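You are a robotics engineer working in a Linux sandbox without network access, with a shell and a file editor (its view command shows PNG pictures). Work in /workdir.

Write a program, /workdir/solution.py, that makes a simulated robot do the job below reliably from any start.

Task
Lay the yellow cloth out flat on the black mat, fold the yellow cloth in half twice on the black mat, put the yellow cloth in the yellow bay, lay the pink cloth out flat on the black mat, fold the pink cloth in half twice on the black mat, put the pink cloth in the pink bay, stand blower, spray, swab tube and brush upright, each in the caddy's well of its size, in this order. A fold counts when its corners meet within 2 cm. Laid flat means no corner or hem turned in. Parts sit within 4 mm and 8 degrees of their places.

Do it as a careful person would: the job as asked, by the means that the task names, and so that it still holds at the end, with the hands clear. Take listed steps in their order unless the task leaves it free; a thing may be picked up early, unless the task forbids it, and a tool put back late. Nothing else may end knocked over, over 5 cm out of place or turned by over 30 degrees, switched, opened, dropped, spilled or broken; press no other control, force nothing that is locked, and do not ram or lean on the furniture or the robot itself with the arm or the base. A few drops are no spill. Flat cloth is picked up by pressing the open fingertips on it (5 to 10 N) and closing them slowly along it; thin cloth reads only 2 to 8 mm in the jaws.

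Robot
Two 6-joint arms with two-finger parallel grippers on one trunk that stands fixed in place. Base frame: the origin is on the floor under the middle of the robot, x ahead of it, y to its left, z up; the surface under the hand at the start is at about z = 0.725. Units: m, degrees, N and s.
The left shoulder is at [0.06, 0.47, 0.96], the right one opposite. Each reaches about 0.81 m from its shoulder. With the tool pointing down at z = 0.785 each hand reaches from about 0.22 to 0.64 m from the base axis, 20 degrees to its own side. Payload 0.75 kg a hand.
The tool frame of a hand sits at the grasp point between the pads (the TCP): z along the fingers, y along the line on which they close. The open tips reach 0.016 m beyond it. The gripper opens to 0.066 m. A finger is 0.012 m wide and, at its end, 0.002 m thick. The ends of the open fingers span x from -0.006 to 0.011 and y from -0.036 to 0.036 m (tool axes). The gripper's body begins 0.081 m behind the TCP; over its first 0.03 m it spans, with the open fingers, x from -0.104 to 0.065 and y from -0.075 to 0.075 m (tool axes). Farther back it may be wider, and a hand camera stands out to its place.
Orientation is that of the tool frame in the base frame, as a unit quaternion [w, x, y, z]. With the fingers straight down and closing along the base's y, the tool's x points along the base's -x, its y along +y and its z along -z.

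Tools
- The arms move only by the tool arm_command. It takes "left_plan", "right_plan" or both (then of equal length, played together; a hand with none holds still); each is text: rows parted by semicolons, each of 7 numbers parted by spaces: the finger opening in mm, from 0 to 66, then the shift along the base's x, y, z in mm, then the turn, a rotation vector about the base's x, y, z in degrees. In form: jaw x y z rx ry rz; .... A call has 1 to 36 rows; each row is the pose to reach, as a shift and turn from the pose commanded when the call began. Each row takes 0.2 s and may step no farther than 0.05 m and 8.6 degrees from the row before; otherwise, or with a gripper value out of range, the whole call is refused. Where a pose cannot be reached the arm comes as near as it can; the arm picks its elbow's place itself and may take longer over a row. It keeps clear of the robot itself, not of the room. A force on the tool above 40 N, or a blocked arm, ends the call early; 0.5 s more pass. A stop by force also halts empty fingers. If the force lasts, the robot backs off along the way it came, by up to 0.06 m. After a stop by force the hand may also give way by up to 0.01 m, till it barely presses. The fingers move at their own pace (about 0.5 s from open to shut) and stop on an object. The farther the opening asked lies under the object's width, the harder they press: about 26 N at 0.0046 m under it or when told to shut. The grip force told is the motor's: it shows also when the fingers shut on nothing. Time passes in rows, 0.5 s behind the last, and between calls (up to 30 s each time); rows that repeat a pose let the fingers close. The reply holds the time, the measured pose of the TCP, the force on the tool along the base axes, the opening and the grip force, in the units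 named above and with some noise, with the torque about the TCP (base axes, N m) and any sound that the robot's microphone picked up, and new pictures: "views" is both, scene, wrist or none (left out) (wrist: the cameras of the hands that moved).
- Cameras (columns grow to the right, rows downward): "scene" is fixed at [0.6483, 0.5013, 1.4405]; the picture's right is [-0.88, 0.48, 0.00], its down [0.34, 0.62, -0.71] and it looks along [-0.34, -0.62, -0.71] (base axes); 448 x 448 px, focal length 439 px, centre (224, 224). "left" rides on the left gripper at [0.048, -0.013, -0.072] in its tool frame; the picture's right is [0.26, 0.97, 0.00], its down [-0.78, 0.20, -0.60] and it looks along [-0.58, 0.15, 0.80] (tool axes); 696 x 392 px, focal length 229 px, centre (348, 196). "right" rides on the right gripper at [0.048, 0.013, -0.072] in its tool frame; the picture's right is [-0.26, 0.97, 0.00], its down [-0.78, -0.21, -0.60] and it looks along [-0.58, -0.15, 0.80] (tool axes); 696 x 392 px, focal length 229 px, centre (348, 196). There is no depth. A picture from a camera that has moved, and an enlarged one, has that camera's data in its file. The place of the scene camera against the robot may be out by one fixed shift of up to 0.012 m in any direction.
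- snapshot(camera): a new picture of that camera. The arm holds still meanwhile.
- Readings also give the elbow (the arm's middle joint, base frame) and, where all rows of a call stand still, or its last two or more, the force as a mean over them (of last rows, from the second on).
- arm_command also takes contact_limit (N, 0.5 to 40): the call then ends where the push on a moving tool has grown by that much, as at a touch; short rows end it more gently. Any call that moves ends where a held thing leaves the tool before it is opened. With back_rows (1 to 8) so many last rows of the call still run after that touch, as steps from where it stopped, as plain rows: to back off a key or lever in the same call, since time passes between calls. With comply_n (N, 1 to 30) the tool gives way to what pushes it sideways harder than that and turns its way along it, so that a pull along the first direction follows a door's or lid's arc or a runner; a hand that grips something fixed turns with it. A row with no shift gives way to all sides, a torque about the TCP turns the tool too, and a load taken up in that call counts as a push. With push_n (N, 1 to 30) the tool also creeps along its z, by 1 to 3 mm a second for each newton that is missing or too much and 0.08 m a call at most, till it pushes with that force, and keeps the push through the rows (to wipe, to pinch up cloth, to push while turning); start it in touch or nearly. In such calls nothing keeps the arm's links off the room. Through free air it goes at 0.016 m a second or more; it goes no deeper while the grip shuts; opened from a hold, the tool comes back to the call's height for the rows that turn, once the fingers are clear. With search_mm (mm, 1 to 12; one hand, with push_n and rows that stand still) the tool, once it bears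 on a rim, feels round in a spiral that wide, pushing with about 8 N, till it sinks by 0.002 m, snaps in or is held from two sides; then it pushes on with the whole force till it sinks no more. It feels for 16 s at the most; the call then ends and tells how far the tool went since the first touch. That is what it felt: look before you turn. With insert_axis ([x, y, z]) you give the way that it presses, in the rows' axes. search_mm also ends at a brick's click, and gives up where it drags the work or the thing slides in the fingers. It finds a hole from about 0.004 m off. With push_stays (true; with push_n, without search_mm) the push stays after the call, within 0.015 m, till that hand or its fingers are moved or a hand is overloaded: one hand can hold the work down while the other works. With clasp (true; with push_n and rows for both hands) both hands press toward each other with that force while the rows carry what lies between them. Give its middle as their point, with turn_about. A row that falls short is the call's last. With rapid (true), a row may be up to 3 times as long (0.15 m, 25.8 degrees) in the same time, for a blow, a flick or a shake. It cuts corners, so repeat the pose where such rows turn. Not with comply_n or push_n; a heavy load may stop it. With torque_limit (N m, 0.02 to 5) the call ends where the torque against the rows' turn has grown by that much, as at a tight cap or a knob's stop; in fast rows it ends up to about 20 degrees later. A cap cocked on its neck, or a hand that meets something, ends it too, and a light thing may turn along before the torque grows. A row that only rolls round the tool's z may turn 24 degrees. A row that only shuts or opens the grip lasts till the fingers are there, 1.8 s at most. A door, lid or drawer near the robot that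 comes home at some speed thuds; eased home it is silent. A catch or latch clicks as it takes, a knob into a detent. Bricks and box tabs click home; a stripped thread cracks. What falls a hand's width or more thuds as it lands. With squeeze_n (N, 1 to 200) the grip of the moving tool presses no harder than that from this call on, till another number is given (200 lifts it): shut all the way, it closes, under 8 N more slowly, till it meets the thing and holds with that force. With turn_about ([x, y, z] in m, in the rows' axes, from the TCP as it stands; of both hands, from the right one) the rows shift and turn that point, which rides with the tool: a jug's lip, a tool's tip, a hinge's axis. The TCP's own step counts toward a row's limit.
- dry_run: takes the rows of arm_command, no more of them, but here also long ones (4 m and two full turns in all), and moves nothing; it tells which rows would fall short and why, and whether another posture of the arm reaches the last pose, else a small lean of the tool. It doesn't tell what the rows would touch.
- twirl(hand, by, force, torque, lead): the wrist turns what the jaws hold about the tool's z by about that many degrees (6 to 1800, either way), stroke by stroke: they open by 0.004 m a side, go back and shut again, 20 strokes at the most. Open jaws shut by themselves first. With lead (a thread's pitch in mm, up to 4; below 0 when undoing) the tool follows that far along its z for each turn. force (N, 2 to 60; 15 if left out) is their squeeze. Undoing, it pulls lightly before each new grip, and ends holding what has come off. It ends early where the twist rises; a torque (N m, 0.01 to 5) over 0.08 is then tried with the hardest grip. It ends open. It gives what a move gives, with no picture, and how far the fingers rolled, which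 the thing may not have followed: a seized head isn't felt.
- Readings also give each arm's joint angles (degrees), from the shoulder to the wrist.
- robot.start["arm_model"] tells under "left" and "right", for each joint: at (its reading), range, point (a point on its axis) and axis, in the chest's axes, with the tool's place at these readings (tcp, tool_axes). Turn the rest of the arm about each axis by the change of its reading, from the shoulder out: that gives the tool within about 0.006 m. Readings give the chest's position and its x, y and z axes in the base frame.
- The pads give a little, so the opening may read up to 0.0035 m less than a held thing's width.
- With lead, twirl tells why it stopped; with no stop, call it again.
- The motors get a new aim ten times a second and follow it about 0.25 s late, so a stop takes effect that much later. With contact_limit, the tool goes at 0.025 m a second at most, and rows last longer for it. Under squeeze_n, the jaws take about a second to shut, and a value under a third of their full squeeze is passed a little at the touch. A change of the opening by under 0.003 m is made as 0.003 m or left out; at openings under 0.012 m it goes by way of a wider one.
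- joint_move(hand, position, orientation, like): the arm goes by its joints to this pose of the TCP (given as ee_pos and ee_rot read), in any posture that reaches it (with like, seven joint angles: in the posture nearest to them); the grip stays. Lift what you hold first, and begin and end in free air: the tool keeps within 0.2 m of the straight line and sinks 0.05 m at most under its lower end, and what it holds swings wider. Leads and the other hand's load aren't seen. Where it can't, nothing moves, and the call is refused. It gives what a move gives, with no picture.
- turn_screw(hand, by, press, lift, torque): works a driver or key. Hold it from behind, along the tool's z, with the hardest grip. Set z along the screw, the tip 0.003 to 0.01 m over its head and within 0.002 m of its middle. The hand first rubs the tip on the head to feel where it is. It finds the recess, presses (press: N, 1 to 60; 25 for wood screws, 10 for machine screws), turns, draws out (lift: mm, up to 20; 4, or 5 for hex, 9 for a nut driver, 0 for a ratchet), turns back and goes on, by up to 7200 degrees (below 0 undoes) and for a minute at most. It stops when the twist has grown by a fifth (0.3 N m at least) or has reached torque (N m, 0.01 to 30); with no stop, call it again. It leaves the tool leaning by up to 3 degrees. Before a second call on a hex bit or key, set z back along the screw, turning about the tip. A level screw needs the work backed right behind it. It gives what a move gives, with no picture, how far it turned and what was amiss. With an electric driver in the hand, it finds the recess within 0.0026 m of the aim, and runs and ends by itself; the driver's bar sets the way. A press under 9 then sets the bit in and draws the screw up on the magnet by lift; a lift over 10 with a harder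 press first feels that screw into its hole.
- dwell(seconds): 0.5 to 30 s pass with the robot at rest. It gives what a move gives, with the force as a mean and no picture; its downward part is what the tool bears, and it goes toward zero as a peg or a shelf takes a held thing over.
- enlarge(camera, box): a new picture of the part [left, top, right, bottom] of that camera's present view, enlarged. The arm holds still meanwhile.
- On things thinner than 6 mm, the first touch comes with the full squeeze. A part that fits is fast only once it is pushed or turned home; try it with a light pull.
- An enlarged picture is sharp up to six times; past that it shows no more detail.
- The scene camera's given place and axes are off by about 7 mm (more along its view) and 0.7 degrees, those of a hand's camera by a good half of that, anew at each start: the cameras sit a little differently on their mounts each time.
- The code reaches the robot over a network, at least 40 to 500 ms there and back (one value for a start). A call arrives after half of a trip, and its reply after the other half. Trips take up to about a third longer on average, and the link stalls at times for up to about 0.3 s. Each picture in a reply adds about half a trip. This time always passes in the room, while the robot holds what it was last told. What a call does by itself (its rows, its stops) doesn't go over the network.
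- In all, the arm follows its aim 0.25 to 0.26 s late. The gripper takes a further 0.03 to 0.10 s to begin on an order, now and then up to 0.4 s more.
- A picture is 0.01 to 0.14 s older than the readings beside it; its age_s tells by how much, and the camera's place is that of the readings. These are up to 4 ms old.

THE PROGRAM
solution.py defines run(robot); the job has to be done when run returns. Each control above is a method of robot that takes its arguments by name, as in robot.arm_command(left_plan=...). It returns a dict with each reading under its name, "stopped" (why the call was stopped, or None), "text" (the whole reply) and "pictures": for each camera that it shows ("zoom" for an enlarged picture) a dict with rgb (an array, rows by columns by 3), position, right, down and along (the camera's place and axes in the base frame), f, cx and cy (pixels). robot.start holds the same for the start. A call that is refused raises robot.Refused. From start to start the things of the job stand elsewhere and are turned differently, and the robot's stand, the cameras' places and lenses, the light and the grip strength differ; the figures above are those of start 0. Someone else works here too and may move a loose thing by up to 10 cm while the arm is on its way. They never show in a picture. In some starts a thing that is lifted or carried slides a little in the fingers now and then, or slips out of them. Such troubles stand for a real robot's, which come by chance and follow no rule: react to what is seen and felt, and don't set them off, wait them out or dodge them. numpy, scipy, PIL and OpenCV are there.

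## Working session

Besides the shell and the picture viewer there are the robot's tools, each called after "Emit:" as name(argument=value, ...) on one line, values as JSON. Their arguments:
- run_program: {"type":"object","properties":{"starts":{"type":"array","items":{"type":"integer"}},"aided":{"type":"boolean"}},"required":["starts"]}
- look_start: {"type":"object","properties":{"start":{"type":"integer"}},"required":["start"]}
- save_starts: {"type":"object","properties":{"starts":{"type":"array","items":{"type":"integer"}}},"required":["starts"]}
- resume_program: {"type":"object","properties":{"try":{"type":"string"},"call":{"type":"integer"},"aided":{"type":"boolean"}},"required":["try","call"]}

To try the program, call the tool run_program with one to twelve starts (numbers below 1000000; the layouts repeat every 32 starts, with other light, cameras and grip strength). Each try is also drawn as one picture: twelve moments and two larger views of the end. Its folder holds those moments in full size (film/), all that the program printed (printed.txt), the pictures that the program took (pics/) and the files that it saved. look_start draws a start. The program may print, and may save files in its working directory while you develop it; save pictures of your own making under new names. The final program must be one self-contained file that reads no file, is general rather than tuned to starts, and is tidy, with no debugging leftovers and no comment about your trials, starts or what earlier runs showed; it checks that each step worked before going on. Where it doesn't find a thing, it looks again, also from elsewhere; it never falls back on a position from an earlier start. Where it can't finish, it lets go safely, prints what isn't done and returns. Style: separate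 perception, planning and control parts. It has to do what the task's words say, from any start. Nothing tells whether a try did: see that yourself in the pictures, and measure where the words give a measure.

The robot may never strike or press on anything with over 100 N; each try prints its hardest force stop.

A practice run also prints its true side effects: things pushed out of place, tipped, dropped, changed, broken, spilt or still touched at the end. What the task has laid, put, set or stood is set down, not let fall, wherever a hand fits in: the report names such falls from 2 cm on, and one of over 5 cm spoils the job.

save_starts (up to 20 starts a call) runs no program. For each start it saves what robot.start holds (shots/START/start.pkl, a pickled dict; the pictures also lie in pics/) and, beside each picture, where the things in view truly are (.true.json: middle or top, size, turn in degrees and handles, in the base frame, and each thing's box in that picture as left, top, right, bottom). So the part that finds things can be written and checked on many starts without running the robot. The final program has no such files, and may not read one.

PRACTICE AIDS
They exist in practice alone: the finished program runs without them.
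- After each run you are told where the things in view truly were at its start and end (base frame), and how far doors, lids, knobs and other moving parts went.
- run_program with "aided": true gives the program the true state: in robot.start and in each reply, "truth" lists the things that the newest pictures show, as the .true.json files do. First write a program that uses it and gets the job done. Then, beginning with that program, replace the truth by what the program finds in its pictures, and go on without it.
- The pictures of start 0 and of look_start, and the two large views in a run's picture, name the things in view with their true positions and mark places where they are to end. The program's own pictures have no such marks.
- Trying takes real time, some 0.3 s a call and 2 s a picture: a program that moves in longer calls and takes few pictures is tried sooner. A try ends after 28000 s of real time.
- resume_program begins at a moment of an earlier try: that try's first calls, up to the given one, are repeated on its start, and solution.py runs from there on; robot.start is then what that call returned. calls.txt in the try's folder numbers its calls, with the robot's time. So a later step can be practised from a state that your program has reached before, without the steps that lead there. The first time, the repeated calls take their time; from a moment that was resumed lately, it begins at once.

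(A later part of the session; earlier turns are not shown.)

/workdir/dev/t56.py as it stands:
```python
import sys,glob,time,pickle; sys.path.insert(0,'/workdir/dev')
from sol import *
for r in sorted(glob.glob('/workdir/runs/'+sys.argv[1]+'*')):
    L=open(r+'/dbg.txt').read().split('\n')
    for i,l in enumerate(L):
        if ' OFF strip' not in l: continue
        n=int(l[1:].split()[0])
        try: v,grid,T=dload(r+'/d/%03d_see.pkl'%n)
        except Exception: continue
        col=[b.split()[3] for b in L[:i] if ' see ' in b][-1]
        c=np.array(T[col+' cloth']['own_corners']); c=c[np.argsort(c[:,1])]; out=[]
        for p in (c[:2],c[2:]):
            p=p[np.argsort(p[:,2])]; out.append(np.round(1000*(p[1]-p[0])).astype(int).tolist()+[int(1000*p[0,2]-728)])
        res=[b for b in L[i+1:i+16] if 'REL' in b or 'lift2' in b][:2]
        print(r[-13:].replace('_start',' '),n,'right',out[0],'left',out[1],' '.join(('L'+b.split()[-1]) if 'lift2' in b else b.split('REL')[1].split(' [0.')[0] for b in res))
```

Emit:
run_program(starts=[1500,1501,1502,1503,1504,1505,1506,1507,1508,1509,1510,1511], aided=true)

```text
start 1500: the program ran to its end; ended at 975 s after 542 calls; force stops 0; side effects: none; picture: runs/091_start1500/film.png
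truly, at the start (base frame, m): yellow cloth middle [0.483, 0.14, 0.74], its own corners [[0.381, 0.099, 0.726], [0.451, 0.147, 0.726], [0.557, 0.076, 0.727], [0.478, 0.23, 0.727]], 29% lying open; black mat top [0.45, -0.1, 0.727], turned -90.0 degrees; yellow bay top [0.396, -0.37, 0.729], turned -90.0 degrees; pink cloth middle [0.42, 0.264, 0.741], its own corners [[0.429, 0.337, 0.726], [0.504, 0.282, 0.726], [0.403, 0.32, 0.729], [0.329, 0.294, 0.726]], 27% lying open; pink bay top [0.564, -0.37, 0.729], turned -90.0 degrees; air blower middle [0.356, -0.563, 0.777], turned -52.0 degrees; screen spray middle [0.432, -0.567, 0.777], turned -119.0 degrees; swab tube middle [0.59, -0.552, 0.764], turned 88.0 degrees; dusting brush middle [0.652, -0.549, 0.769], turned -124.0 degrees; cleaning caddy middle [0.48, -0.395, 0.739], turned -90.0 degrees
truly, at the end (base frame, m): yellow cloth middle [0.396, -0.357, 0.734], its own corners [[0.34, -0.288, 0.731], [0.343, -0.302, 0.756], [0.342, -0.309, 0.73], [0.344, -0.289, 0.73]], 27% lying open; black mat top [0.45, -0.1, 0.727], turned -90.0 degrees; yellow bay top [0.396, -0.37, 0.729], turned -90.0 degrees; pink cloth middle [0.595, -0.003, 0.736], its own corners [[0.62, 0.117, 0.727], [0.576, 0.101, 0.751], [0.511, -0.108, 0.733], [0.507, -0.072, 0.737]], 36% lying open; pink bay top [0.564, -0.37, 0.729], turned -90.0 degrees; air blower middle [0.557, -0.481, 0.781], turned -35.0 degrees; screen spray middle [0.499, -0.482, 0.781], turned -105.0 degrees; swab tube middle [0.446, -0.482, 0.768], turned 95.0 degrees; dusting brush middle [0.396, -0.481, 0.773], turned -134.0 degrees; array drive middle [0.365, 0.473, 0.783], turned -90.0 degrees; drive rack middle [0.365, 0.515, 0.74], turned -90.0 degrees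; cleaning caddy middle [0.48, -0.395, 0.739], turned -90.0 degrees

start 1501: the program ran to its end; ended at 1057 s after 536 calls; force stops 0; side effects: none; picture: runs/091_start1501/film.png
truly, at the start (base frame, m): yellow cloth middle [0.433, 0.09, 0.74], its own corners [[0.331, 0.049, 0.726], [0.401, 0.097, 0.726], [0.507, 0.026, 0.727], [0.428, 0.18, 0.727]], 29% lying open; black mat top [0.4, -0.15, 0.727], turned -90.0 degrees; yellow bay top [0.346, -0.42, 0.729], turned -90.0 degrees; pink cloth middle [0.37, 0.213, 0.741], its own corners [[0.379, 0.287, 0.726], [0.454, 0.232, 0.726], [0.353, 0.27, 0.729], [0.279, 0.244, 0.726]], 27% lying open; pink bay top [0.514, -0.42, 0.729], turned -90.0 degrees; air blower middle [0.282, -0.565, 0.777], turned -90.0 degrees; screen spray middle [0.382, -0.632, 0.777], turned 98.0 degrees; swab tube middle [0.304, -0.615, 0.764], turned -79.0 degrees; dusting brush middle [0.564, -0.601, 0.769], turned -81.0 degrees; cleaning caddy middle [0.43, -0.446, 0.739], turned -90.0 degrees
truly, at the end (base frame, m): yellow cloth middle [0.515, -0.416, 0.734], its own corners [[0.455, -0.356, 0.732], [0.46, -0.349, 0.731], [0.456, -0.356, 0.735], [0.452, -0.358, 0.73]], 27% lying open; black mat top [0.4, -0.15, 0.727], turned -90.0 degrees; yellow bay top [0.346, -0.42, 0.729], turned -90.0 degrees; pink cloth middle [0.37, 0.213, 0.741], its own corners [[0.379, 0.287, 0.726], [0.458, 0.231, 0.726], [0.353, 0.27, 0.729], [0.279, 0.244, 0.726]], 27% lying open; pink bay top [0.514, -0.42, 0.729], turned -90.0 degrees; air blower middle [0.507, -0.531, 0.781], turned -44.0 degrees; screen spray middle [0.449, -0.531, 0.781], turned 115.0 degrees; swab tube middle [0.395, -0.531, 0.768], turned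 -52.0 degrees; dusting brush middle [0.346, -0.532, 0.773], turned -92.0 degrees; cleaning caddy middle [0.43, -0.446, 0.739], turned -90.0 degrees

start 1502: the program ran to its end; ended at 1106 s after 591 calls; force stops 0; side effects: none; picture: runs/091_start1502/film.png
truly, at the start (base frame, m): yellow cloth middle [0.483, 0.14, 0.74], its own corners [[0.381, 0.099, 0.726], [0.451, 0.147, 0.726], [0.557, 0.076, 0.727], [0.478, 0.23, 0.727]], 29% lying open; black mat top [0.45, -0.1, 0.727], turned -90.0 degrees; yellow bay top [0.396, -0.37, 0.729], turned -90.0 degrees; pink cloth middle [0.42, 0.263, 0.741], its own corners [[0.429, 0.337, 0.726], [0.504, 0.282, 0.726], [0.403, 0.32, 0.729], [0.329, 0.294, 0.726]], 27% lying open; pink bay top [0.564, -0.37, 0.729], turned -90.0 degrees; air blower middle [0.474, -0.567, 0.777], turned -111.0 degrees; screen spray middle [0.364, -0.559, 0.777], turned 29.0 degrees; swab tube middle [0.632, -0.584, 0.764], turned -65.0 degrees; dusting brush middle [0.577, -0.544, 0.769], turned -125.0 degrees
truly, at the end (base frame, m): yellow cloth middle [0.39, -0.366, 0.734], its own corners [[0.334, -0.297, 0.734], [0.325, -0.313, 0.734], [0.325, -0.315, 0.73], [0.335, -0.3, 0.737]], 26% lying open; black mat top [0.45, -0.1, 0.727], turned -90.0 degrees; yellow bay top [0.396, -0.37, 0.729], turned -90.0 degrees; pink cloth middle [0.419, 0.265, 0.741], its own corners [[0.429, 0.337, 0.726], [0.507, 0.281, 0.726], [0.405, 0.326, 0.729], [0.329, 0.294, 0.726]], 27% lying open; pink bay top [0.564, -0.37, 0.729], turned -90.0 degrees; air blower middle [0.558, -0.48, 0.781], turned -128.0 degrees; screen spray middle [0.499, -0.481, 0.781], turned 43.0 degrees; swab tube middle [0.446, -0.481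, 0.768], turned -55.0 degrees; dusting brush middle [0.395, -0.481, 0.773], turned -148.0 degrees; cleaning caddy middle [0.48, -0.395, 0.739], turned -90.0 degrees

start 1503: the program ran to its end; ended at 1040 s after 479 calls; force stops 0; side effects: none; picture: runs/091_start1503/film.png
truly, at the start (base frame, m): yellow cloth middle [0.483, 0.14, 0.74], its own corners [[0.381, 0.099, 0.726], [0.451, 0.147, 0.726], [0.557, 0.076, 0.727], [0.478, 0.23, 0.727]], 29% lying open; black mat top [0.45, -0.1, 0.727], turned -90.0 degrees; yellow bay top [0.396, -0.37, 0.729], turned -90.0 degrees; pink cloth middle [0.42, 0.264, 0.741], its own corners [[0.429, 0.337, 0.726], [0.504, 0.282, 0.726], [0.403, 0.32, 0.729], [0.329, 0.294, 0.726]], 27% lying open; pink bay top [0.564, -0.37, 0.729], turned -90.0 degrees; air blower middle [0.473, -0.577, 0.777], turned 167.0 degrees; screen spray middle [0.382, -0.57, 0.777], turned 168.0 degrees; swab tube middle [0.698, -0.529, 0.764], turned 138.0 degrees; dusting brush middle [0.583, -0.534, 0.769], turned -87.0 degrees; cleaning caddy middle [0.48, -0.395, 0.739], turned -90.0 degrees
truly, at the end (base frame, m): yellow cloth middle [0.56, -0.36, 0.734], its own corners [[0.494, -0.297, 0.734], [0.503, -0.302, 0.731], [0.505, -0.303, 0.73], [0.492, -0.305, 0.746]], 27% lying open; black mat top [0.45, -0.1, 0.727], turned -90.0 degrees; yellow bay top [0.396, -0.37, 0.729], turned -90.0 degrees; pink cloth middle [0.571, -0.04, 0.735], its own corners [[0.576, -0.053, 0.729], [0.518, -0.127, 0.728], [0.425, 0.01, 0.731], [0.617, 0.101, 0.741]], 52% lying open; pink bay top [0.564, -0.37, 0.729], turned -90.0 degrees; air blower middle [0.558, -0.48, 0.781], turned 165.0 degrees; screen spray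 middle [0.501, -0.481, 0.781], turned -175.0 degrees; swab tube middle [0.446, -0.48, 0.768], turned -158.0 degrees; dusting brush middle [0.397, -0.481, 0.773], turned 7.0 degrees; array drive middle [0.365, 0.501, 0.783], turned -90.0 degrees; array drive middle [0.365, 0.473, 0.783], turned -90.0 degrees; drive rack middle [0.365, 0.515, 0.74], turned -90.0 degrees; cleaning caddy middle [0.48, -0.395, 0.739], turned -90.0 degrees

start 1504: the program ran to its end; ended at 1012 s after 579 calls; force stops 0; side effects: none; picture: runs/091_start1504/film.png
truly, at the start (base frame, m): yellow cloth middle [0.483, 0.14, 0.74], its own corners [[0.381, 0.099, 0.726], [0.451, 0.147, 0.726], [0.557, 0.076, 0.727], [0.478, 0.23, 0.727]], 29% lying open; black mat top [0.45, -0.1, 0.727], turned -90.0 degrees; yellow bay top [0.396, -0.37, 0.729], turned -90.0 degrees; pink cloth middle [0.42, 0.264, 0.741], its own corners [[0.429, 0.337, 0.726], [0.504, 0.282, 0.726], [0.403, 0.32, 0.729], [0.329, 0.294, 0.726]], 27% lying open; pink bay top [0.564, -0.37, 0.729], turned -90.0 degrees; air blower middle [0.353, -0.566, 0.777], turned 75.0 degrees; screen spray middle [0.422, -0.589, 0.777], turned 162.0 degrees; swab tube middle [0.586, -0.548, 0.764], turned 168.0 degrees; dusting brush middle [0.493, -0.572, 0.769], turned -78.0 degrees; cleaning caddy middle [0.48, -0.395, 0.739], turned -90.0 degrees
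truly, at the end (base frame, m): yellow cloth middle [0.399, -0.085, 0.73], its own corners [[0.33, 0.04, 0.728], [0.332, 0.025, 0.745], [0.357, -0.218, 0.742], [0.347, -0.208, 0.734]], 51% lying open; black mat top [0.45, -0.1, 0.727], turned -90.0 degrees; yellow bay top [0.396, -0.37, 0.729], turned -90.0 degrees; pink cloth middle [0.42, 0.264, 0.741], its own corners [[0.429, 0.337, 0.726], [0.504, 0.282, 0.726], [0.403, 0.32, 0.729], [0.329, 0.294, 0.726]], 27% lying open; pink bay top [0.564, -0.37, 0.729], turned -90.0 degrees; air blower middle [0.558, -0.48, 0.781], turned 107.0 degrees; screen spray middle [0.5, -0.482, 0.781], turned 178.0 degrees; swab tube middle [0.446, -0.481, 0.768], turned 146.0 degrees; dusting brush middle [0.396, -0.482, 0.773], turned -66.0 degrees; cleaning caddy middle [0.48, -0.396, 0.739], turned -90.0 degrees

start 1505: the program ran to its end; ended at 1080 s after 613 calls; force stops 0; side effects: none; picture: runs/091_start1505/film.png
truly, at the start (base frame, m): yellow cloth middle [0.483, 0.14, 0.74], its own corners [[0.381, 0.099, 0.726], [0.451, 0.147, 0.726], [0.557, 0.076, 0.727], [0.478, 0.23, 0.727]], 29% lying open; black mat top [0.45, -0.1, 0.727], turned -90.0 degrees; yellow bay top [0.396, -0.37, 0.729], turned -90.0 degrees; pink cloth middle [0.42, 0.264, 0.741], its own corners [[0.429, 0.337, 0.726], [0.504, 0.282, 0.726], [0.403, 0.32, 0.729], [0.329, 0.294, 0.726]], 27% lying open; pink bay top [0.564, -0.37, 0.729], turned -90.0 degrees; air blower middle [0.328, -0.587, 0.777], turned 1.0 degrees; screen spray middle [0.409, -0.572, 0.777], turned 152.0 degrees; swab tube middle [0.717, -0.471, 0.764], turned -161.0 degrees; dusting brush middle [0.51, -0.543, 0.769], turned -119.0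 degrees; cleaning caddy middle [0.48, -0.395, 0.739], turned -90.0 degrees
truly, at the end (base frame, m): yellow cloth middle [0.438, -0.063, 0.735], its own corners [[0.453, -0.213, 0.728], [0.509, -0.009, 0.744], [0.36, 0.08, 0.726], [0.413, 0.007, 0.729]], 43% lying open; black mat top [0.45, -0.1, 0.727], turned -90.0 degrees; yellow bay top [0.396, -0.37, 0.729], turned -90.0 degrees; pink cloth middle [0.42, 0.264, 0.741], its own corners [[0.429, 0.337, 0.726], [0.506, 0.282, 0.726], [0.403, 0.32, 0.729], [0.329, 0.294, 0.726]], 27% lying open; pink bay top [0.564, -0.37, 0.729], turned -90.0 degrees; air blower middle [0.557, -0.481, 0.781], turned 8.0 degrees; screen spray middle [0.5, -0.482, 0.781], turned 138.0 degrees; swab tube middle [0.446, -0.481, 0.768], turned -118.0 degrees; dusting brush middle [0.396, -0.481, 0.773], turned 129.0 degrees; cleaning caddy middle [0.48, -0.396, 0.739], turned -90.0 degrees

start 1506: the program ran to its end; ended at 1038 s after 486 calls; force stops 0; side effects: none; picture: runs/091_start1506/film.png
truly, at the start (base frame, m): yellow cloth middle [0.483, 0.14, 0.74], its own corners [[0.381, 0.099, 0.726], [0.451, 0.147, 0.726], [0.557, 0.076, 0.727], [0.478, 0.23, 0.727]], 29% lying open; black mat top [0.45, -0.1, 0.727], turned -90.0 degrees; yellow bay top [0.396, -0.37, 0.729], turned -90.0 degrees; pink cloth middle [0.42, 0.263, 0.741], its own corners [[0.429, 0.337, 0.726], [0.504, 0.282, 0.726], [0.403, 0.32, 0.729], [0.329, 0.294, 0.726]], 27% lying open; pink bay top [0.564, -0.37, 0.729], turned -90.0 degrees; air blower middle [0.284, -0.579, 0.777], turned 137.0 degrees; screen spray middle [0.378, -0.569, 0.777], turned 165.0 degrees; swab tube middle [0.73, -0.476, 0.764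], turned 42.0 degrees; dusting brush middle [0.447, -0.547, 0.769], turned -101.0 degrees; cleaning caddy middle [0.48, -0.396, 0.739], turned -90.0 degrees
truly, at the end (base frame, m): yellow cloth middle [0.441, -0.069, 0.73], its own corners [[0.316, 0.063, 0.73], [0.567, 0.05, 0.728], [0.568, -0.196, 0.728], [0.316, -0.19, 0.736]], 97% lying open; black mat top [0.45, -0.1, 0.727], turned -90.0 degrees; yellow bay top [0.396, -0.37, 0.729], turned -90.0 degrees; pink cloth middle [0.419, 0.264, 0.741], its own corners [[0.429, 0.337, 0.726], [0.51, 0.281, 0.726], [0.405, 0.324, 0.729], [0.329, 0.294, 0.726]], 27% lying open; pink bay top [0.564, -0.37, 0.729], turned -90.0 degrees; air blower middle [0.557, -0.481, 0.781], turned 161.0 degrees; screen spray middle [0.5, -0.482, 0.781], turned -179.0 degrees; swab tube middle [0.445, -0.482, 0.768], turned -5.0 degrees; dusting brush middle [0.395, -0.481, 0.773], turned -48.0 degrees; cleaning caddy middle [0.48, -0.396, 0.739], turned -90.0 degrees

start 1507: the program ran to its end; ended at 937 s after 572 calls; force stops 0; side effects: none; picture: runs/091_start1507/film.png
truly, at the start (base frame, m): yellow cloth middle [0.483, 0.14, 0.74], its own corners [[0.381, 0.099, 0.726], [0.451, 0.147, 0.726], [0.557, 0.076, 0.727], [0.478, 0.23, 0.727]], 29% lying open; black mat top [0.45, -0.1, 0.727], turned -90.0 degrees; yellow bay top [0.396, -0.37, 0.729], turned -90.0 degrees; pink cloth middle [0.42, 0.264, 0.741], its own corners [[0.429, 0.337, 0.726], [0.504, 0.282, 0.726], [0.403, 0.32, 0.729], [0.329, 0.294, 0.726]], 27% lying open; pink bay top [0.564, -0.37, 0.729], turned -90.0 degrees; air blower middle [0.331, -0.576, 0.777], turned 41.0 degrees; screen spray middle [0.593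, -0.548, 0.777], turned -101.0 degrees; swab tube middle [0.405, -0.57, 0.764], turned -145.0 degrees; dusting brush middle [0.66, -0.549, 0.769], turned -128.0 degrees; cleaning caddy middle [0.48, -0.395, 0.739], turned -90.0 degrees
truly, at the end (base frame, m): yellow cloth middle [0.567, -0.37, 0.733], its own corners [[0.507, -0.308, 0.733], [0.513, -0.31, 0.749], [0.502, -0.315, 0.73], [0.502, -0.315, 0.732]], 26% lying open; black mat top [0.45, -0.1, 0.727], turned -90.0 degrees; yellow bay top [0.396, -0.37, 0.729], turned -90.0 degrees; pink cloth middle [0.393, -0.363, 0.734], its own corners [[0.338, -0.297, 0.73], [0.383, -0.326, 0.733], [0.333, -0.307, 0.756], [0.337, -0.306, 0.73]], 26% lying open; pink bay top [0.564, -0.37, 0.729], turned -90.0 degrees; air blower middle [0.557, -0.482, 0.781], turned 75.0 degrees; screen spray middle [0.5, -0.482, 0.781], turned -109.0 degrees; swab tube middle [0.445, -0.482, 0.768], turned -130.0 degrees; dusting brush middle [0.396, -0.482, 0.773], turned -152.0 degrees; array drive middle [0.365, 0.501, 0.783], turned -90.0 degrees; array drive middle [0.365, 0.473, 0.783], turned -90.0 degrees; array drive middle [0.365, 0.529, 0.783], turned -90.0 degrees; array drive middle [0.365, 0.557, 0.783], turned -90.0 degrees; drive rack middle [0.365, 0.515, 0.74], turned -90.0 degrees; memory module middle [0.484, 0.459, 0.748], turned -90.0 degrees; memory module middle [0.484, 0.541, 0.748], turned -90.0 degrees

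start 1508: the program ran to its end; ended at 969 s after 573 calls; force stops 0; side effects: none; picture: runs/091_start1508/film.png
truly, at the start (base frame, m): yellow cloth middle [0.483, 0.14, 0.74], its own corners [[0.381, 0.099, 0.726], [0.451, 0.147, 0.726], [0.557, 0.076, 0.727], [0.478, 0.23, 0.727]], 29% lying open; black mat top [0.45, -0.1, 0.727], turned -90.0 degrees; yellow bay top [0.396, -0.37, 0.729], turned -90.0 degrees; pink cloth middle [0.42, 0.263, 0.741], its own corners [[0.429, 0.337, 0.726], [0.504, 0.282, 0.726], [0.403, 0.32, 0.729], [0.329, 0.294, 0.726]], 27% lying open; pink bay top [0.564, -0.37, 0.729], turned -90.0 degrees; air blower middle [0.316, -0.568, 0.777], turned 101.0 degrees; screen spray middle [0.408, -0.573, 0.777], turned 87.0 degrees; swab tube middle [0.505, -0.566, 0.764], turned 52.0 degrees; dusting brush middle [0.576, -0.544, 0.769], turned -102.0 degrees; cleaning caddy middle [0.48, -0.396, 0.739], turned -90.0 degrees
truly, at the end (base frame, m): yellow cloth middle [0.395, -0.08, 0.73], its own corners [[0.346, -0.214, 0.73], [0.336, -0.203, 0.728], [0.335, 0.048, 0.741], [0.336, 0.044, 0.728]], 50% lying open; black mat top [0.45, -0.1, 0.727], turned -90.0 degrees; yellow bay top [0.396, -0.37, 0.729], turned -90.0 degrees; pink cloth middle [0.42, 0.263, 0.741], its own corners [[0.429, 0.337, 0.726], [0.504, 0.282, 0.726], [0.403, 0.319, 0.729], [0.325, 0.291, 0.726]], 27% lying open; pink bay top [0.564, -0.37, 0.729], turned -90.0 degrees; air blower middle [0.557, -0.481, 0.781], turned 76.0 degrees; screen spray middle [0.499, -0.482, 0.781], turned 101.0 degrees; swab tube middle [0.446, -0.481, 0.768], turned 62.0 degrees; dusting brush middle [0.396, -0.482, 0.773], turned -108.0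 degrees; array drive middle [0.365, 0.473, 0.783], turned -90.0 degrees; drive rack middle [0.365, 0.515, 0.74], turned -90.0 degrees; cleaning caddy middle [0.48, -0.396, 0.739], turned -90.0 degrees

start 1509: the program ran to its end; ended at 975 s after 566 calls; force stops 0; side effects: none; picture: runs/091_start1509/film.png
truly, at the start (base frame, m): yellow cloth middle [0.483, 0.14, 0.74], its own corners [[0.381, 0.099, 0.726], [0.451, 0.147, 0.726], [0.557, 0.076, 0.727], [0.478, 0.23, 0.727]], 29% lying open; black mat top [0.45, -0.1, 0.727], turned -90.0 degrees; yellow bay top [0.396, -0.37, 0.729], turned -90.0 degrees; pink cloth middle [0.42, 0.264, 0.741], its own corners [[0.429, 0.337, 0.726], [0.504, 0.282, 0.726], [0.403, 0.32, 0.729], [0.329, 0.294, 0.726]], 27% lying open; pink bay top [0.564, -0.37, 0.729], turned -90.0 degrees; air blower middle [0.338, -0.562, 0.777], turned -101.0 degrees; screen spray middle [0.69, -0.55, 0.777], turned -172.0 degrees; swab tube middle [0.425, -0.583, 0.764], turned -47.0 degrees; dusting brush middle [0.569, -0.572, 0.769], turned -64.0 degrees; cleaning caddy middle [0.48, -0.395, 0.739], turned -90.0 degrees
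truly, at the end (base frame, m): yellow cloth middle [0.576, -0.371, 0.734], its own corners [[0.519, -0.309, 0.743], [0.515, -0.311, 0.742], [0.51, -0.315, 0.732], [0.512, -0.319, 0.73]], 26% lying open; black mat top [0.45, -0.1, 0.727], turned -90.0 degrees; yellow bay top [0.396, -0.37, 0.729], turned -90.0 degrees; pink cloth middle [0.441, -0.088, 0.735], its own corners [[0.445, -0.18, 0.728], [0.406, -0.056, 0.728], [0.425, 0.064, 0.728], [0.478, 0.002, 0.737]], 43% lying open; pink bay top [0.564, -0.37, 0.729], turned -90.0 degrees; air blower middle [0.557, -0.48, 0.781], turned -85.0 degrees; screen spray middle [0.5, -0.481, 0.781], turned -122.0 degrees; swab tube middle [0.446, -0.481, 0.768], turned -32.0 degrees; dusting brush middle [0.396, -0.481, 0.773], turned -54.0 degrees; array drive middle [0.365, 0.473, 0.783], turned -90.0 degrees; drive rack middle [0.365, 0.515, 0.74], turned -90.0 degrees; memory module middle [0.484, 0.459, 0.748], turned -90.0 degrees; controller card middle [0.518, 0.538, 0.76], turned -90.0 degrees; cooling fan middle [0.562, 0.461, 0.763], turned -90.0 degrees; cooling fan middle [0.562, 0.539, 0.763], turned -90.0 degrees; cleaning caddy middle [0.48, -0.395, 0.739], turned -90.0 degrees

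start 1510: the program ran to its end; ended at 961 s after 541 calls; force stops 0; side effects: none; picture: runs/091_start1510/film.png
truly, at the start (base frame, m): yellow cloth middle [0.483, 0.14, 0.74], its own corners [[0.381, 0.099, 0.726], [0.451, 0.147, 0.726], [0.557, 0.076, 0.727], [0.478, 0.23, 0.727]], 29% lying open; black mat top [0.45, -0.1, 0.727], turned -90.0 degrees; yellow bay top [0.396, -0.37, 0.729], turned -90.0 degrees; pink cloth middle [0.42, 0.263, 0.741], its own corners [[0.429, 0.337, 0.726], [0.504, 0.282, 0.726], [0.403, 0.32, 0.729], [0.329, 0.294, 0.726]], 27% lying open; pink bay top [0.564, -0.37, 0.729], turned -90.0 degrees; air blower middle [0.477, -0.556, 0.777], turned 17.0 degrees; screen spray middle [0.332, -0.579, 0.777], turned 79.0 degrees; swab tube middle [0.283, -0.59, 0.764], turned -89.0 degrees; dusting brush middle [0.423, -0.569, 0.769], turned -57.0 degrees; cleaning caddy middle [0.48, -0.396, 0.739], turned -90.0 degrees
truly, at the end (base frame, m): yellow cloth middle [0.562, -0.012, 0.731], its own corners [[0.665, 0.117, 0.726], [0.594, -0.105, 0.746], [0.469, -0.155, 0.728], [0.434, 0.097, 0.73]], 77% lying open; black mat top [0.45, -0.1, 0.727], turned -90.0 degrees; yellow bay top [0.396, -0.37, 0.729], turned -90.0 degrees; pink cloth middle [0.42, 0.263, 0.741], its own corners [[0.429, 0.337, 0.726], [0.504, 0.282, 0.726], [0.403, 0.32, 0.729], [0.329, 0.294, 0.726]], 27% lying open; pink bay top [0.564, -0.37, 0.729], turned -90.0 degrees; air blower middle [0.557, -0.482, 0.781], turned 28.0 degrees; screen spray middle [0.499, -0.482, 0.781], turned 85.0 degrees; swab tube middle [0.445, -0.482, 0.768], turned -59.0 degrees; dusting brush middle [0.396, -0.48, 0.773], turned -43.0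 degrees; array drive middle [0.365, 0.473, 0.783], turned -90.0 degrees; array drive middle [0.365, 0.501, 0.783], turned -90.0 degrees; array drive middle [0.365, 0.529, 0.783], turned -90.0 degrees; array drive middle [0.365, 0.557, 0.783], turned -90.0 degrees; memory module middle [0.484, 0.459, 0.748], turned -90.0 degrees; drive rack middle [0.365, 0.515, 0.74], turned -90.0 degrees; controller card middle [0.518, 0.538, 0.76], turned -90.0 degrees

start 1511: the program ran to its end; ended at 965 s after 572 calls; force stops 0; side effects: none; picture: runs/091_start1511/film.png
truly, at the start (base frame, m): yellow cloth middle [0.433, 0.14, 0.74], its own corners [[0.331, 0.099, 0.726], [0.401, 0.147, 0.726], [0.507, 0.076, 0.727], [0.428, 0.23, 0.727]], 29% lying open; black mat top [0.4, -0.1, 0.727], turned -90.0 degrees; yellow bay top [0.346, -0.37, 0.729], turned -90.0 degrees; pink cloth middle [0.37, 0.263, 0.741], its own corners [[0.379, 0.337, 0.726], [0.454, 0.282, 0.726], [0.353, 0.32, 0.729], [0.279, 0.294, 0.726]], 27% lying open; pink bay top [0.514, -0.37, 0.729], turned -90.0 degrees; air blower middle [0.263, -0.557, 0.777], turned -145.0 degrees; screen spray middle [0.36, -0.563, 0.777], turned 160.0 degrees; swab tube middle [0.445, -0.565, 0.764], turned 55.0 degrees; dusting brush middle [0.517, -0.583, 0.769], turned -94.0 degrees; cleaning caddy middle [0.43, -0.396, 0.739], turned -90.0 degrees
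truly, at the end (base frame, m): yellow cloth middle [0.507, -0.38, 0.733], its own corners [[0.453, -0.324, 0.739], [0.44, -0.326, 0.73], [0.441, -0.323, 0.734], [0.447, -0.323, 0.741]], 26% lying open; black mat top [0.4, -0.1, 0.727], turned -90.0 degrees; yellow bay top [0.346, -0.37, 0.729], turned -90.0 degrees; pink cloth middle [0.348, 0.018, 0.732], its own corners [[0.286, 0.079, 0.729], [0.298, 0.087, 0.739], [0.292, 0.073, 0.742], [0.287, 0.077, 0.726]], 26% lying open; pink bay top [0.514, -0.37, 0.729], turned -90.0 degrees; air blower middle [0.507, -0.481, 0.781], turned -122.0 degrees; screen spray middle [0.45, -0.481, 0.781], turned 175.0 degrees; swab tube middle [0.395, -0.481, 0.768], turned 67.0 degrees; dusting brush middle [0.346, -0.482, 0.773], turned -83.0 degrees; array drive middle [0.315, 0.501, 0.783], turned -90.0 degrees; array drive middle [0.315, 0.473, 0.783], turned -90.0 degrees; array drive middle [0.315, 0.529, 0.783], turned -90.0 degrees; array drive middle [0.315, 0.557, 0.783], turned -90.0 degrees; controller card middle [0.468, 0.538, 0.76], turned -90.0 degrees; memory module middle [0.434, 0.459, 0.748], turned -90.0 degrees; memory module middle [0.434, 0.541, 0.748], turned -90.0 degrees
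```

```bash
cd /workdir; python3 dev/tr.py 091; python3 dev/t56.py 091 | cut -c1-130
```

```text
1500  44:y28>R(3.3,3.3) 66:y39>R(1.9,3.3) 85:y71>H(2.2,2.2) 112:y97i0/10 121:y99i=6>FOLD1(2.2,2.2) 142:y50[[-4,0,5],[-9,5,16]]>L0.00 REL14/27 178:y27 REL13/24 REL18/27 REL21/29 207:p27>D(2.2) 224:p43>R(3.0,7.8) 249:p65>R(2.2,1.9) 269:p69>H(2.2,7.8) 293:p94i0/14,0/13 313:p95i=8>FOLD1(2.2,2.6) 336:p51[[-1,2,6],[-1,9,12]]>L0.00 REL43/43 366:p26 REL44/45 376:p26 REL43/44 387:p26 REL44/45 389:p26 REL44/45>D(2.2) 405:p38>R(3.0,2.2) UNFINISHED
1501  44:y28>R(3.0,3.3) 67:y35>R(1.5,4.2) 90:y55>H(1.8,3.0) 117:y80i1/43,1/48 133:y80i1/44 145:y79i=50>H!reach!reach!reachmiss 164:y80i1/40,1/45,0/11!reach 195:y81i1/40 203:y79i=49>H!reachmiss 213:y79i1/45 222:y79i0/10,0/11 240:y81i1/41 248:y79=50>H!reachmiss 258:y79i1/46 267:y80i=50>H(1.5,1.8) 296:y97i=8>FOLD1(2.7,2.7) 319:y50[[2,1,4],[-3,4,6]]>L0.00 REL11/13 353:y26 REL12/13 REL13/14 REL12/12 UNFINISHED
1502  44:y28>Dmiss 57:y28>R(3.2,8.3) 82:y36>R(3.5,3.8) 102:y50>R(3.1,2.0) 121:y51>R(3.6,2.1) 141:y52>R(3.2,4.2) 160:y50>R(3.2,2.1) 181:y50>D(2.0) 200:y35>R(2.2,2.6) 220:y64>H(2.6,2.3) 242:y95i0/29 251:y95i0/10 262:y95i=11>FOLD1(2.2,2.1) 288:y50[[-2,-10,1],[-16,20,15]] 290:y50[[-2,-10,1],[-16,20,15]]>R(3.1,2.9) 310:y32[[0,0,0],[12,-16,3]]>R(2.9,2.6) 329:y55[[-36,5,9],[44,-4,1]]>H(2.3,2.7) 352:y94i1/11 361:y95i=9>FOLD1(2.7,2.6) 386:y50[[-3,-3,3],[0,-2,7]]>L0.00 REL13/19 421:y26 REL14/19 430:y27 REL12/16 REL13/18 REL20/21 UNFINISHED
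1503  44:y28>R(6.3,3.0) 66:y41>R(3.0,3.0) 87:y36>R(3.9,2.7) 104:y34>R(2.1,7.8) 128:y49>R(1.8,3.0) 149:y73>H(2.7,2.1) 173:y96i0/14 182:y97i=8>FOLD1(2.7,2.7) 205:y51[[1,-1,3],[4,3,2]]>L0.00 REL15/25 237:y26 REL14/19 246:y26 REL13/18 REL24/26 REL10/19 REL13/21 290:p27>D(2.4) 309:p45>R(1.5,1.5)!left 334:p55>R(1.2,3.9) UNFINISHED
1504  44:y28>R(3.3,7.8) 67:y40>R(1.8,1.8) 87:y94>H(2.1,1.8) 112:y97i0/13 121:y98i=7>FOLD1(2.7,2.7) 146:y50[[-3,-3,6],[4,8,3]]>L0.00 REL50/50 181:y27 REL49/50 183:y27 REL49/50>R(4.2,2.1) 204:y49>H(8.1,1.8) 225:y87i0/35,0/20,0/12,0/11,0/10 269:y89i0/13,0/28,1/10 294:y92i1/18,1/12 312:y93=22>H(2.1,2.7) 345:y99i0/12,0/12 367:y100i=8>FOLD1(2.7,2.1) 392:y51[[0,-2,7],[1,-10,18]]>L0.27 415:y50[[-1,-3,10],[1,-11,18]]>L0.67 441:y51[[6,-8,9],[2,-12,17]]>L0.53 UNFINISHED
1505  44:y28>R(4.1,3.9) 65:y43>Rmiss 78:y41>R(3.2,2.9) 99:y46>R(2.2,2.9) 121:y56>R(2.0,2.2) 141:y74>H(2.5,2.5) 167:y96i0/33,0/19 186:y97i0/21 195:y97i=20>H(2.0,1.8) 220:y98i=6>FOLD1(2.7,2.5) 244:y51[[0,-3,1],[0,0,0]]>L0.00 REL21/23 272:y27 REL20/22 281:y27 REL21/22 290:y27 REL19/21 292:y27 REL19/21>R(3.6,4.1) 313:y25[[12,-18,6],[29,20,10]]>D(3.8) 329:y42>R(2.8,2.0) 348:y86>H(2.2,2.5) 375:y97i0/11 384:y96i=6>FOLD1(2.7,2.7) 409:y52[[-14,6,6],[-12,8,12]]>L0.00 REL32/43 443:y27 REL30/40 452:y27 REL29/40 463:y27 REL26/40 REL24/31(2.2) UNFINISHED
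1506  44:y28>R(3.0,2.7) 66:y41>R(1.5,2.3) 86:y94>Hmiss 102:y90>R(2.3,7.6) 122:y70>R(2.7,2.7) 142:y77>R(2.3,2.7) 161:y76>D(2.7) 178:y45>R(3.0,1.5) 198:y56>R(2.7,1.9)!left 222:y48>R(1.5,2.3) 242:y32>R(3.0,3.0) 264:y65>R(3.4,2.3) 285:y68>H(2.7,2.7) 309:y95i0/29,0/10,0/11 334:y96i0/15 344:y97i=15>H(1.9,1.9) UNFINISHED
1507  44:y28>D(2.0) 59:y44>R(3.5,7.4) 79:y37>R(2.3,1.6) 101:y31>D(7.0) 116:y68>R(1.6,2.7) 137:y94>H(2.7,2.7) 162:y97i=8>FOLD1(2.7,2.7) 189:y52[[-4,-3,4],[-1,5,12]]>L0.00 REL27/31 220:y28 REL25/28 REL12/23 236:p27>D(2.3) 252:p48>R(2.3,2.3) 273:p63>R(2.3,2.3) 292:p83>H(2.0,8.2) 316:p86i1/24,1/24,1/25 342:p96i0/10 354:p98i=8>FOLD1(2.7,2.3) 382:p51[[0,0,2],[0,9,15]]>L0.00 REL51/52 415:p26 REL53/54 425:p26 REL53/56 REL54/55 REL53/58
1508  44:y28>R(2.5,2.3) 71:y48>Rmiss 85:y48>R(2.9,1.8) 104:y57>H(3.5,1.8) 128:y71>H(3.2,2.3)!left 152:y60>H(2.9,2.6) 176:y96i=8>FOLD1(2.6,2.7) 200:y50[[-3,1,6],[0,11,1]]>L0.00 REL18/22 232:y26 REL17/20 241:y27 REL17/20 253:y27 REL17/19 255:y27 REL17/19>R(3.8,2.3) 275:y44>H(2.9,2.9)!left 299:y54>D(2.3) 315:y47>R(3.2,2.2) 338:y74>H(2.6,2.5) 362:y96i=6>FOLD1(2.1,3.0) 386:y51[[-4,7,9],[14,-14,3]] 388:y51[[-4,7,9],[14,-14,3]]>R(2.1,2.1) 407:y76>H(2.5,2.6) 431:y98i=6>FOLD1(2.7,2.7) 454:y50[[-1,4,13],[10,-11,2]] UNFINISHED
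1509  44:y28>R(4.5,3.4) 66:y40>D(2.2) 82:y43>R(2.8,2.2) 104:y68>R(7.6,2.0) 124:y85>H(2.5,2.2) 152:y96i=7>FOLD1(2.8,2.0) 175:y50[[-3,1,1],[0,0,0]]>L0.00 REL28/35 204:y27 REL25/33 216:y27 REL19/23 REL12/18 234:p27>D(2.2) 252:p40>R(2.8,8.4)!left 279:p34>R(2.8,2.8) 300:p41>R(2.8,1.7) 320:p86>H(2.5,2.5) 347:p97i0/11 357:p99i=6>FOLD1(2.5,2.5) 379:p51[[0,0,0],[-6,4,7]]>L0.00 REL16/24 408:p27 REL11/19 REL16/24 REL17/21(2.0) UNFINISHED
1510  44:y28>R(4.6,2.5) 66:y36>R(1.8,2.9) 88:y94>H(2.1,2.2) 114:y97i=6>FOLD1(2.5,2.7) 139:y52[[-1,-10,6],[13,-4,7]]>L0.27 162:y52[[-1,-10,7],[14,-5,4]]>L0.13 REL155/156 195:y35[[-1,-9,7],[22,5,4]] 197:y35[[-1,-9,7],[22,5,4]]>R(2.9,2.5) 220:y38>R(2.4,2.2) 241:y50>H(3.0,1.8) 266:y93>H(2.1,2.5) 290:y94i=7>FOLD1(2.9,2.5) 318:y50[[-2,-1,6],[-3,-5,6]]>L0.20 340:y50[[-1,-3,7],[-3,-6,6]]>L0.20 362:y49[[-2,-5,6],[-3,-6,6]]>L0.00 REL159/159 395:y31[[-3,-5,5],[0,0,0]] 397:y31[[-3,-5,5],[0,0,0]]>R(1.9,3.4) UNFINISHED
1511  44:y28>R(4.4,3.4) 66:y40>R(2.0,2.4) 88:y93>H(1.9,2.4) 115:y96i=7>FOLD1(2.4,2.4) 139:y50[[-2,-1,3],[0,0,0]]>L0.07 REL29/33 175:y27 REL29/31 177:y27 REL29/31>D(2.6) 191:y45>R(2.0,3.1) 212:y64>H(2.7,2.7) 234:y97i=5>FOLD1(2.7,2.6) 253:y51[[2,4,8],[2,-11,3]]>L0.00 REL24/25 287:y27 REL21/23 REL13/16 307:p27>D(2.9) 323:p47>R(2.0,2.2) 344:p64>H(2.4,2.6) 368:p98i0/13 379:p99i=7>FOLD1(2.2,2.4) 403:p50[[-1,2,4],[-1,4,6]]>L0.07 REL15/20 437:p26 REL14/19 447:p26 REL14/18 455:p26 REL15/20 UNFINISHED
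091 1500 142 right [-9, 5, 16, 0] left [-4, 0, 5, 1] L0.00  [[-1, -13, 0], [-5, -10, 2], [7, -13, 23]] max 27
091 1500 336 right [-1, 9, 12, 5] left [-1, 2, 6, 0] L0.00  [[0, 2, 5], [42, -9, 6], [10, -5, 23]] max 43
091 1501 319 right [-3, 4, 6, 4] left [2, 1, 4, 0] L0.00  [[6, 6, 1], [2, 1, 2], [10, 5, 7]] max 13
091 1502 288 right [-16, 20, 15, 5] left [-2, -10, 1, 0] 
091 1502 386 right [-3, -3, 3, 0] left [0, -2, 7, 1] L0.00  [[1, -2, 6], [9, 5, 10], [12, -6, 14]] max 19
091 1503 205 right [1, -1, 3, 4] left [4, 3, 2, 4] L0.00  [[3, 2, 0], [0, 3, 6], [7, -11, 21]] max 25
091 1504 146 right [-3, -3, 6, 0] left [4, 8, 3, 1] L0.00  [[-33, -38, 2], [-28, -28, 6], [-16, -34, 19]] max 50
091 1504 392 right [0, -2, 7, 6] left [1, -10, 18, 0] L0.27 L0.67
091 1504 415 right [-1, -3, 10, 5] left [1, -11, 18, 0] L0.67 L0.53
091 1504 441 right [6, -8, 9, 6] left [2, -12, 17, 0] L0.53
091 1505 244 right [0, -3, 1, 0] left [2, 4, 0, 0] L0.00  [[-4, -3, 1], [9, 14, 9], [2, -3, 10]] max 23
091 1505 409 right [-12, 8, 12, 0] left [-14, 6, 6, 2] L0.00  [[1, 8, 0], [-13, 4, 9], [9, -20, 31]] max 43
091 1507 189 right [-1, 5, 12, 0] left [-4, -3, 4, 0] L0.00  [[-9, -22, 2], [-11, -25, 3], [3, -3, 19]] max 31
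091 1507 382 right [0, 9, 15, 0] left [0, 0, 2, 0] L0.00  [[-1, 0, 1], [48, -16, 3], [12, -5, 34]] max 52
091 1508 200 right [-3, 1, 6, 0] left [0, 11, 1, 2] L0.00  [[-1, 9, 1], [11, 14, 4], [16, 2, 13]] max 22
091 1508 386 right [14, -14, 3, 0] left [-4, 7, 9, 0] 
091 1508 454 right [10, -11, 2, 0] left [-1, 4, 13, 0] 
091 1509 175 right [-8, 6, 0, 0] left [-3, 1, 1, 0] L0.00  [[-2, 3, 2], [11, 15, 13], [25, 13, 20]] max 35
091 1509 379 right [-5, 8, 0, 0] left [-6, 4, 7, 0] L0.00  [[-4, 4, 6], [9, 2, 17], [12, 3, 21]] max 24
091 1510 139 right [13, -4, 7, 0] left [-1, -10, 6, 0] L0.27 L0.13
091 1510 162 right [14, -5, 4, 0] left [-1, -10, 7, 0] L0.13  [[0, -10, 7], [24, -1, 10], [-24, -149, 11]] max 156
091 1510 318 right [-2, -1, 6, 0] left [-3, -5, 6, 0] L0.20 L0.20
091 1510 340 right [-1, -3, 7, 0] left [-3, -6, 6, 0] L0.20 L0.00
091 1510 362 right [-2, -5, 6, 0] left [-3, -6, 6, 0] L0.00  [[12, 16, 1], [-2, -6, 5], [-25, -139, 6]] max 159
091 1511 139 right [-2, -1, 3, 0] left [23, 3, 0, 0] L0.07  [[-23, -2, 0], [-10, 25, 13], [-5, 9, 15]] max 33
091 1511 253 right [2, -11, 3, 2] left [2, 4, 8, 0] L0.00  [[3, 5, 4], [19, 15, 8], [11, 12, 11]] max 25
091 1511 403 right [-1, 4, 6, 0] left [-1, 2, 4, 0] L0.07  [[0, 2, 2], [12, 10, 13], [13, -3, 15]] max 20
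```

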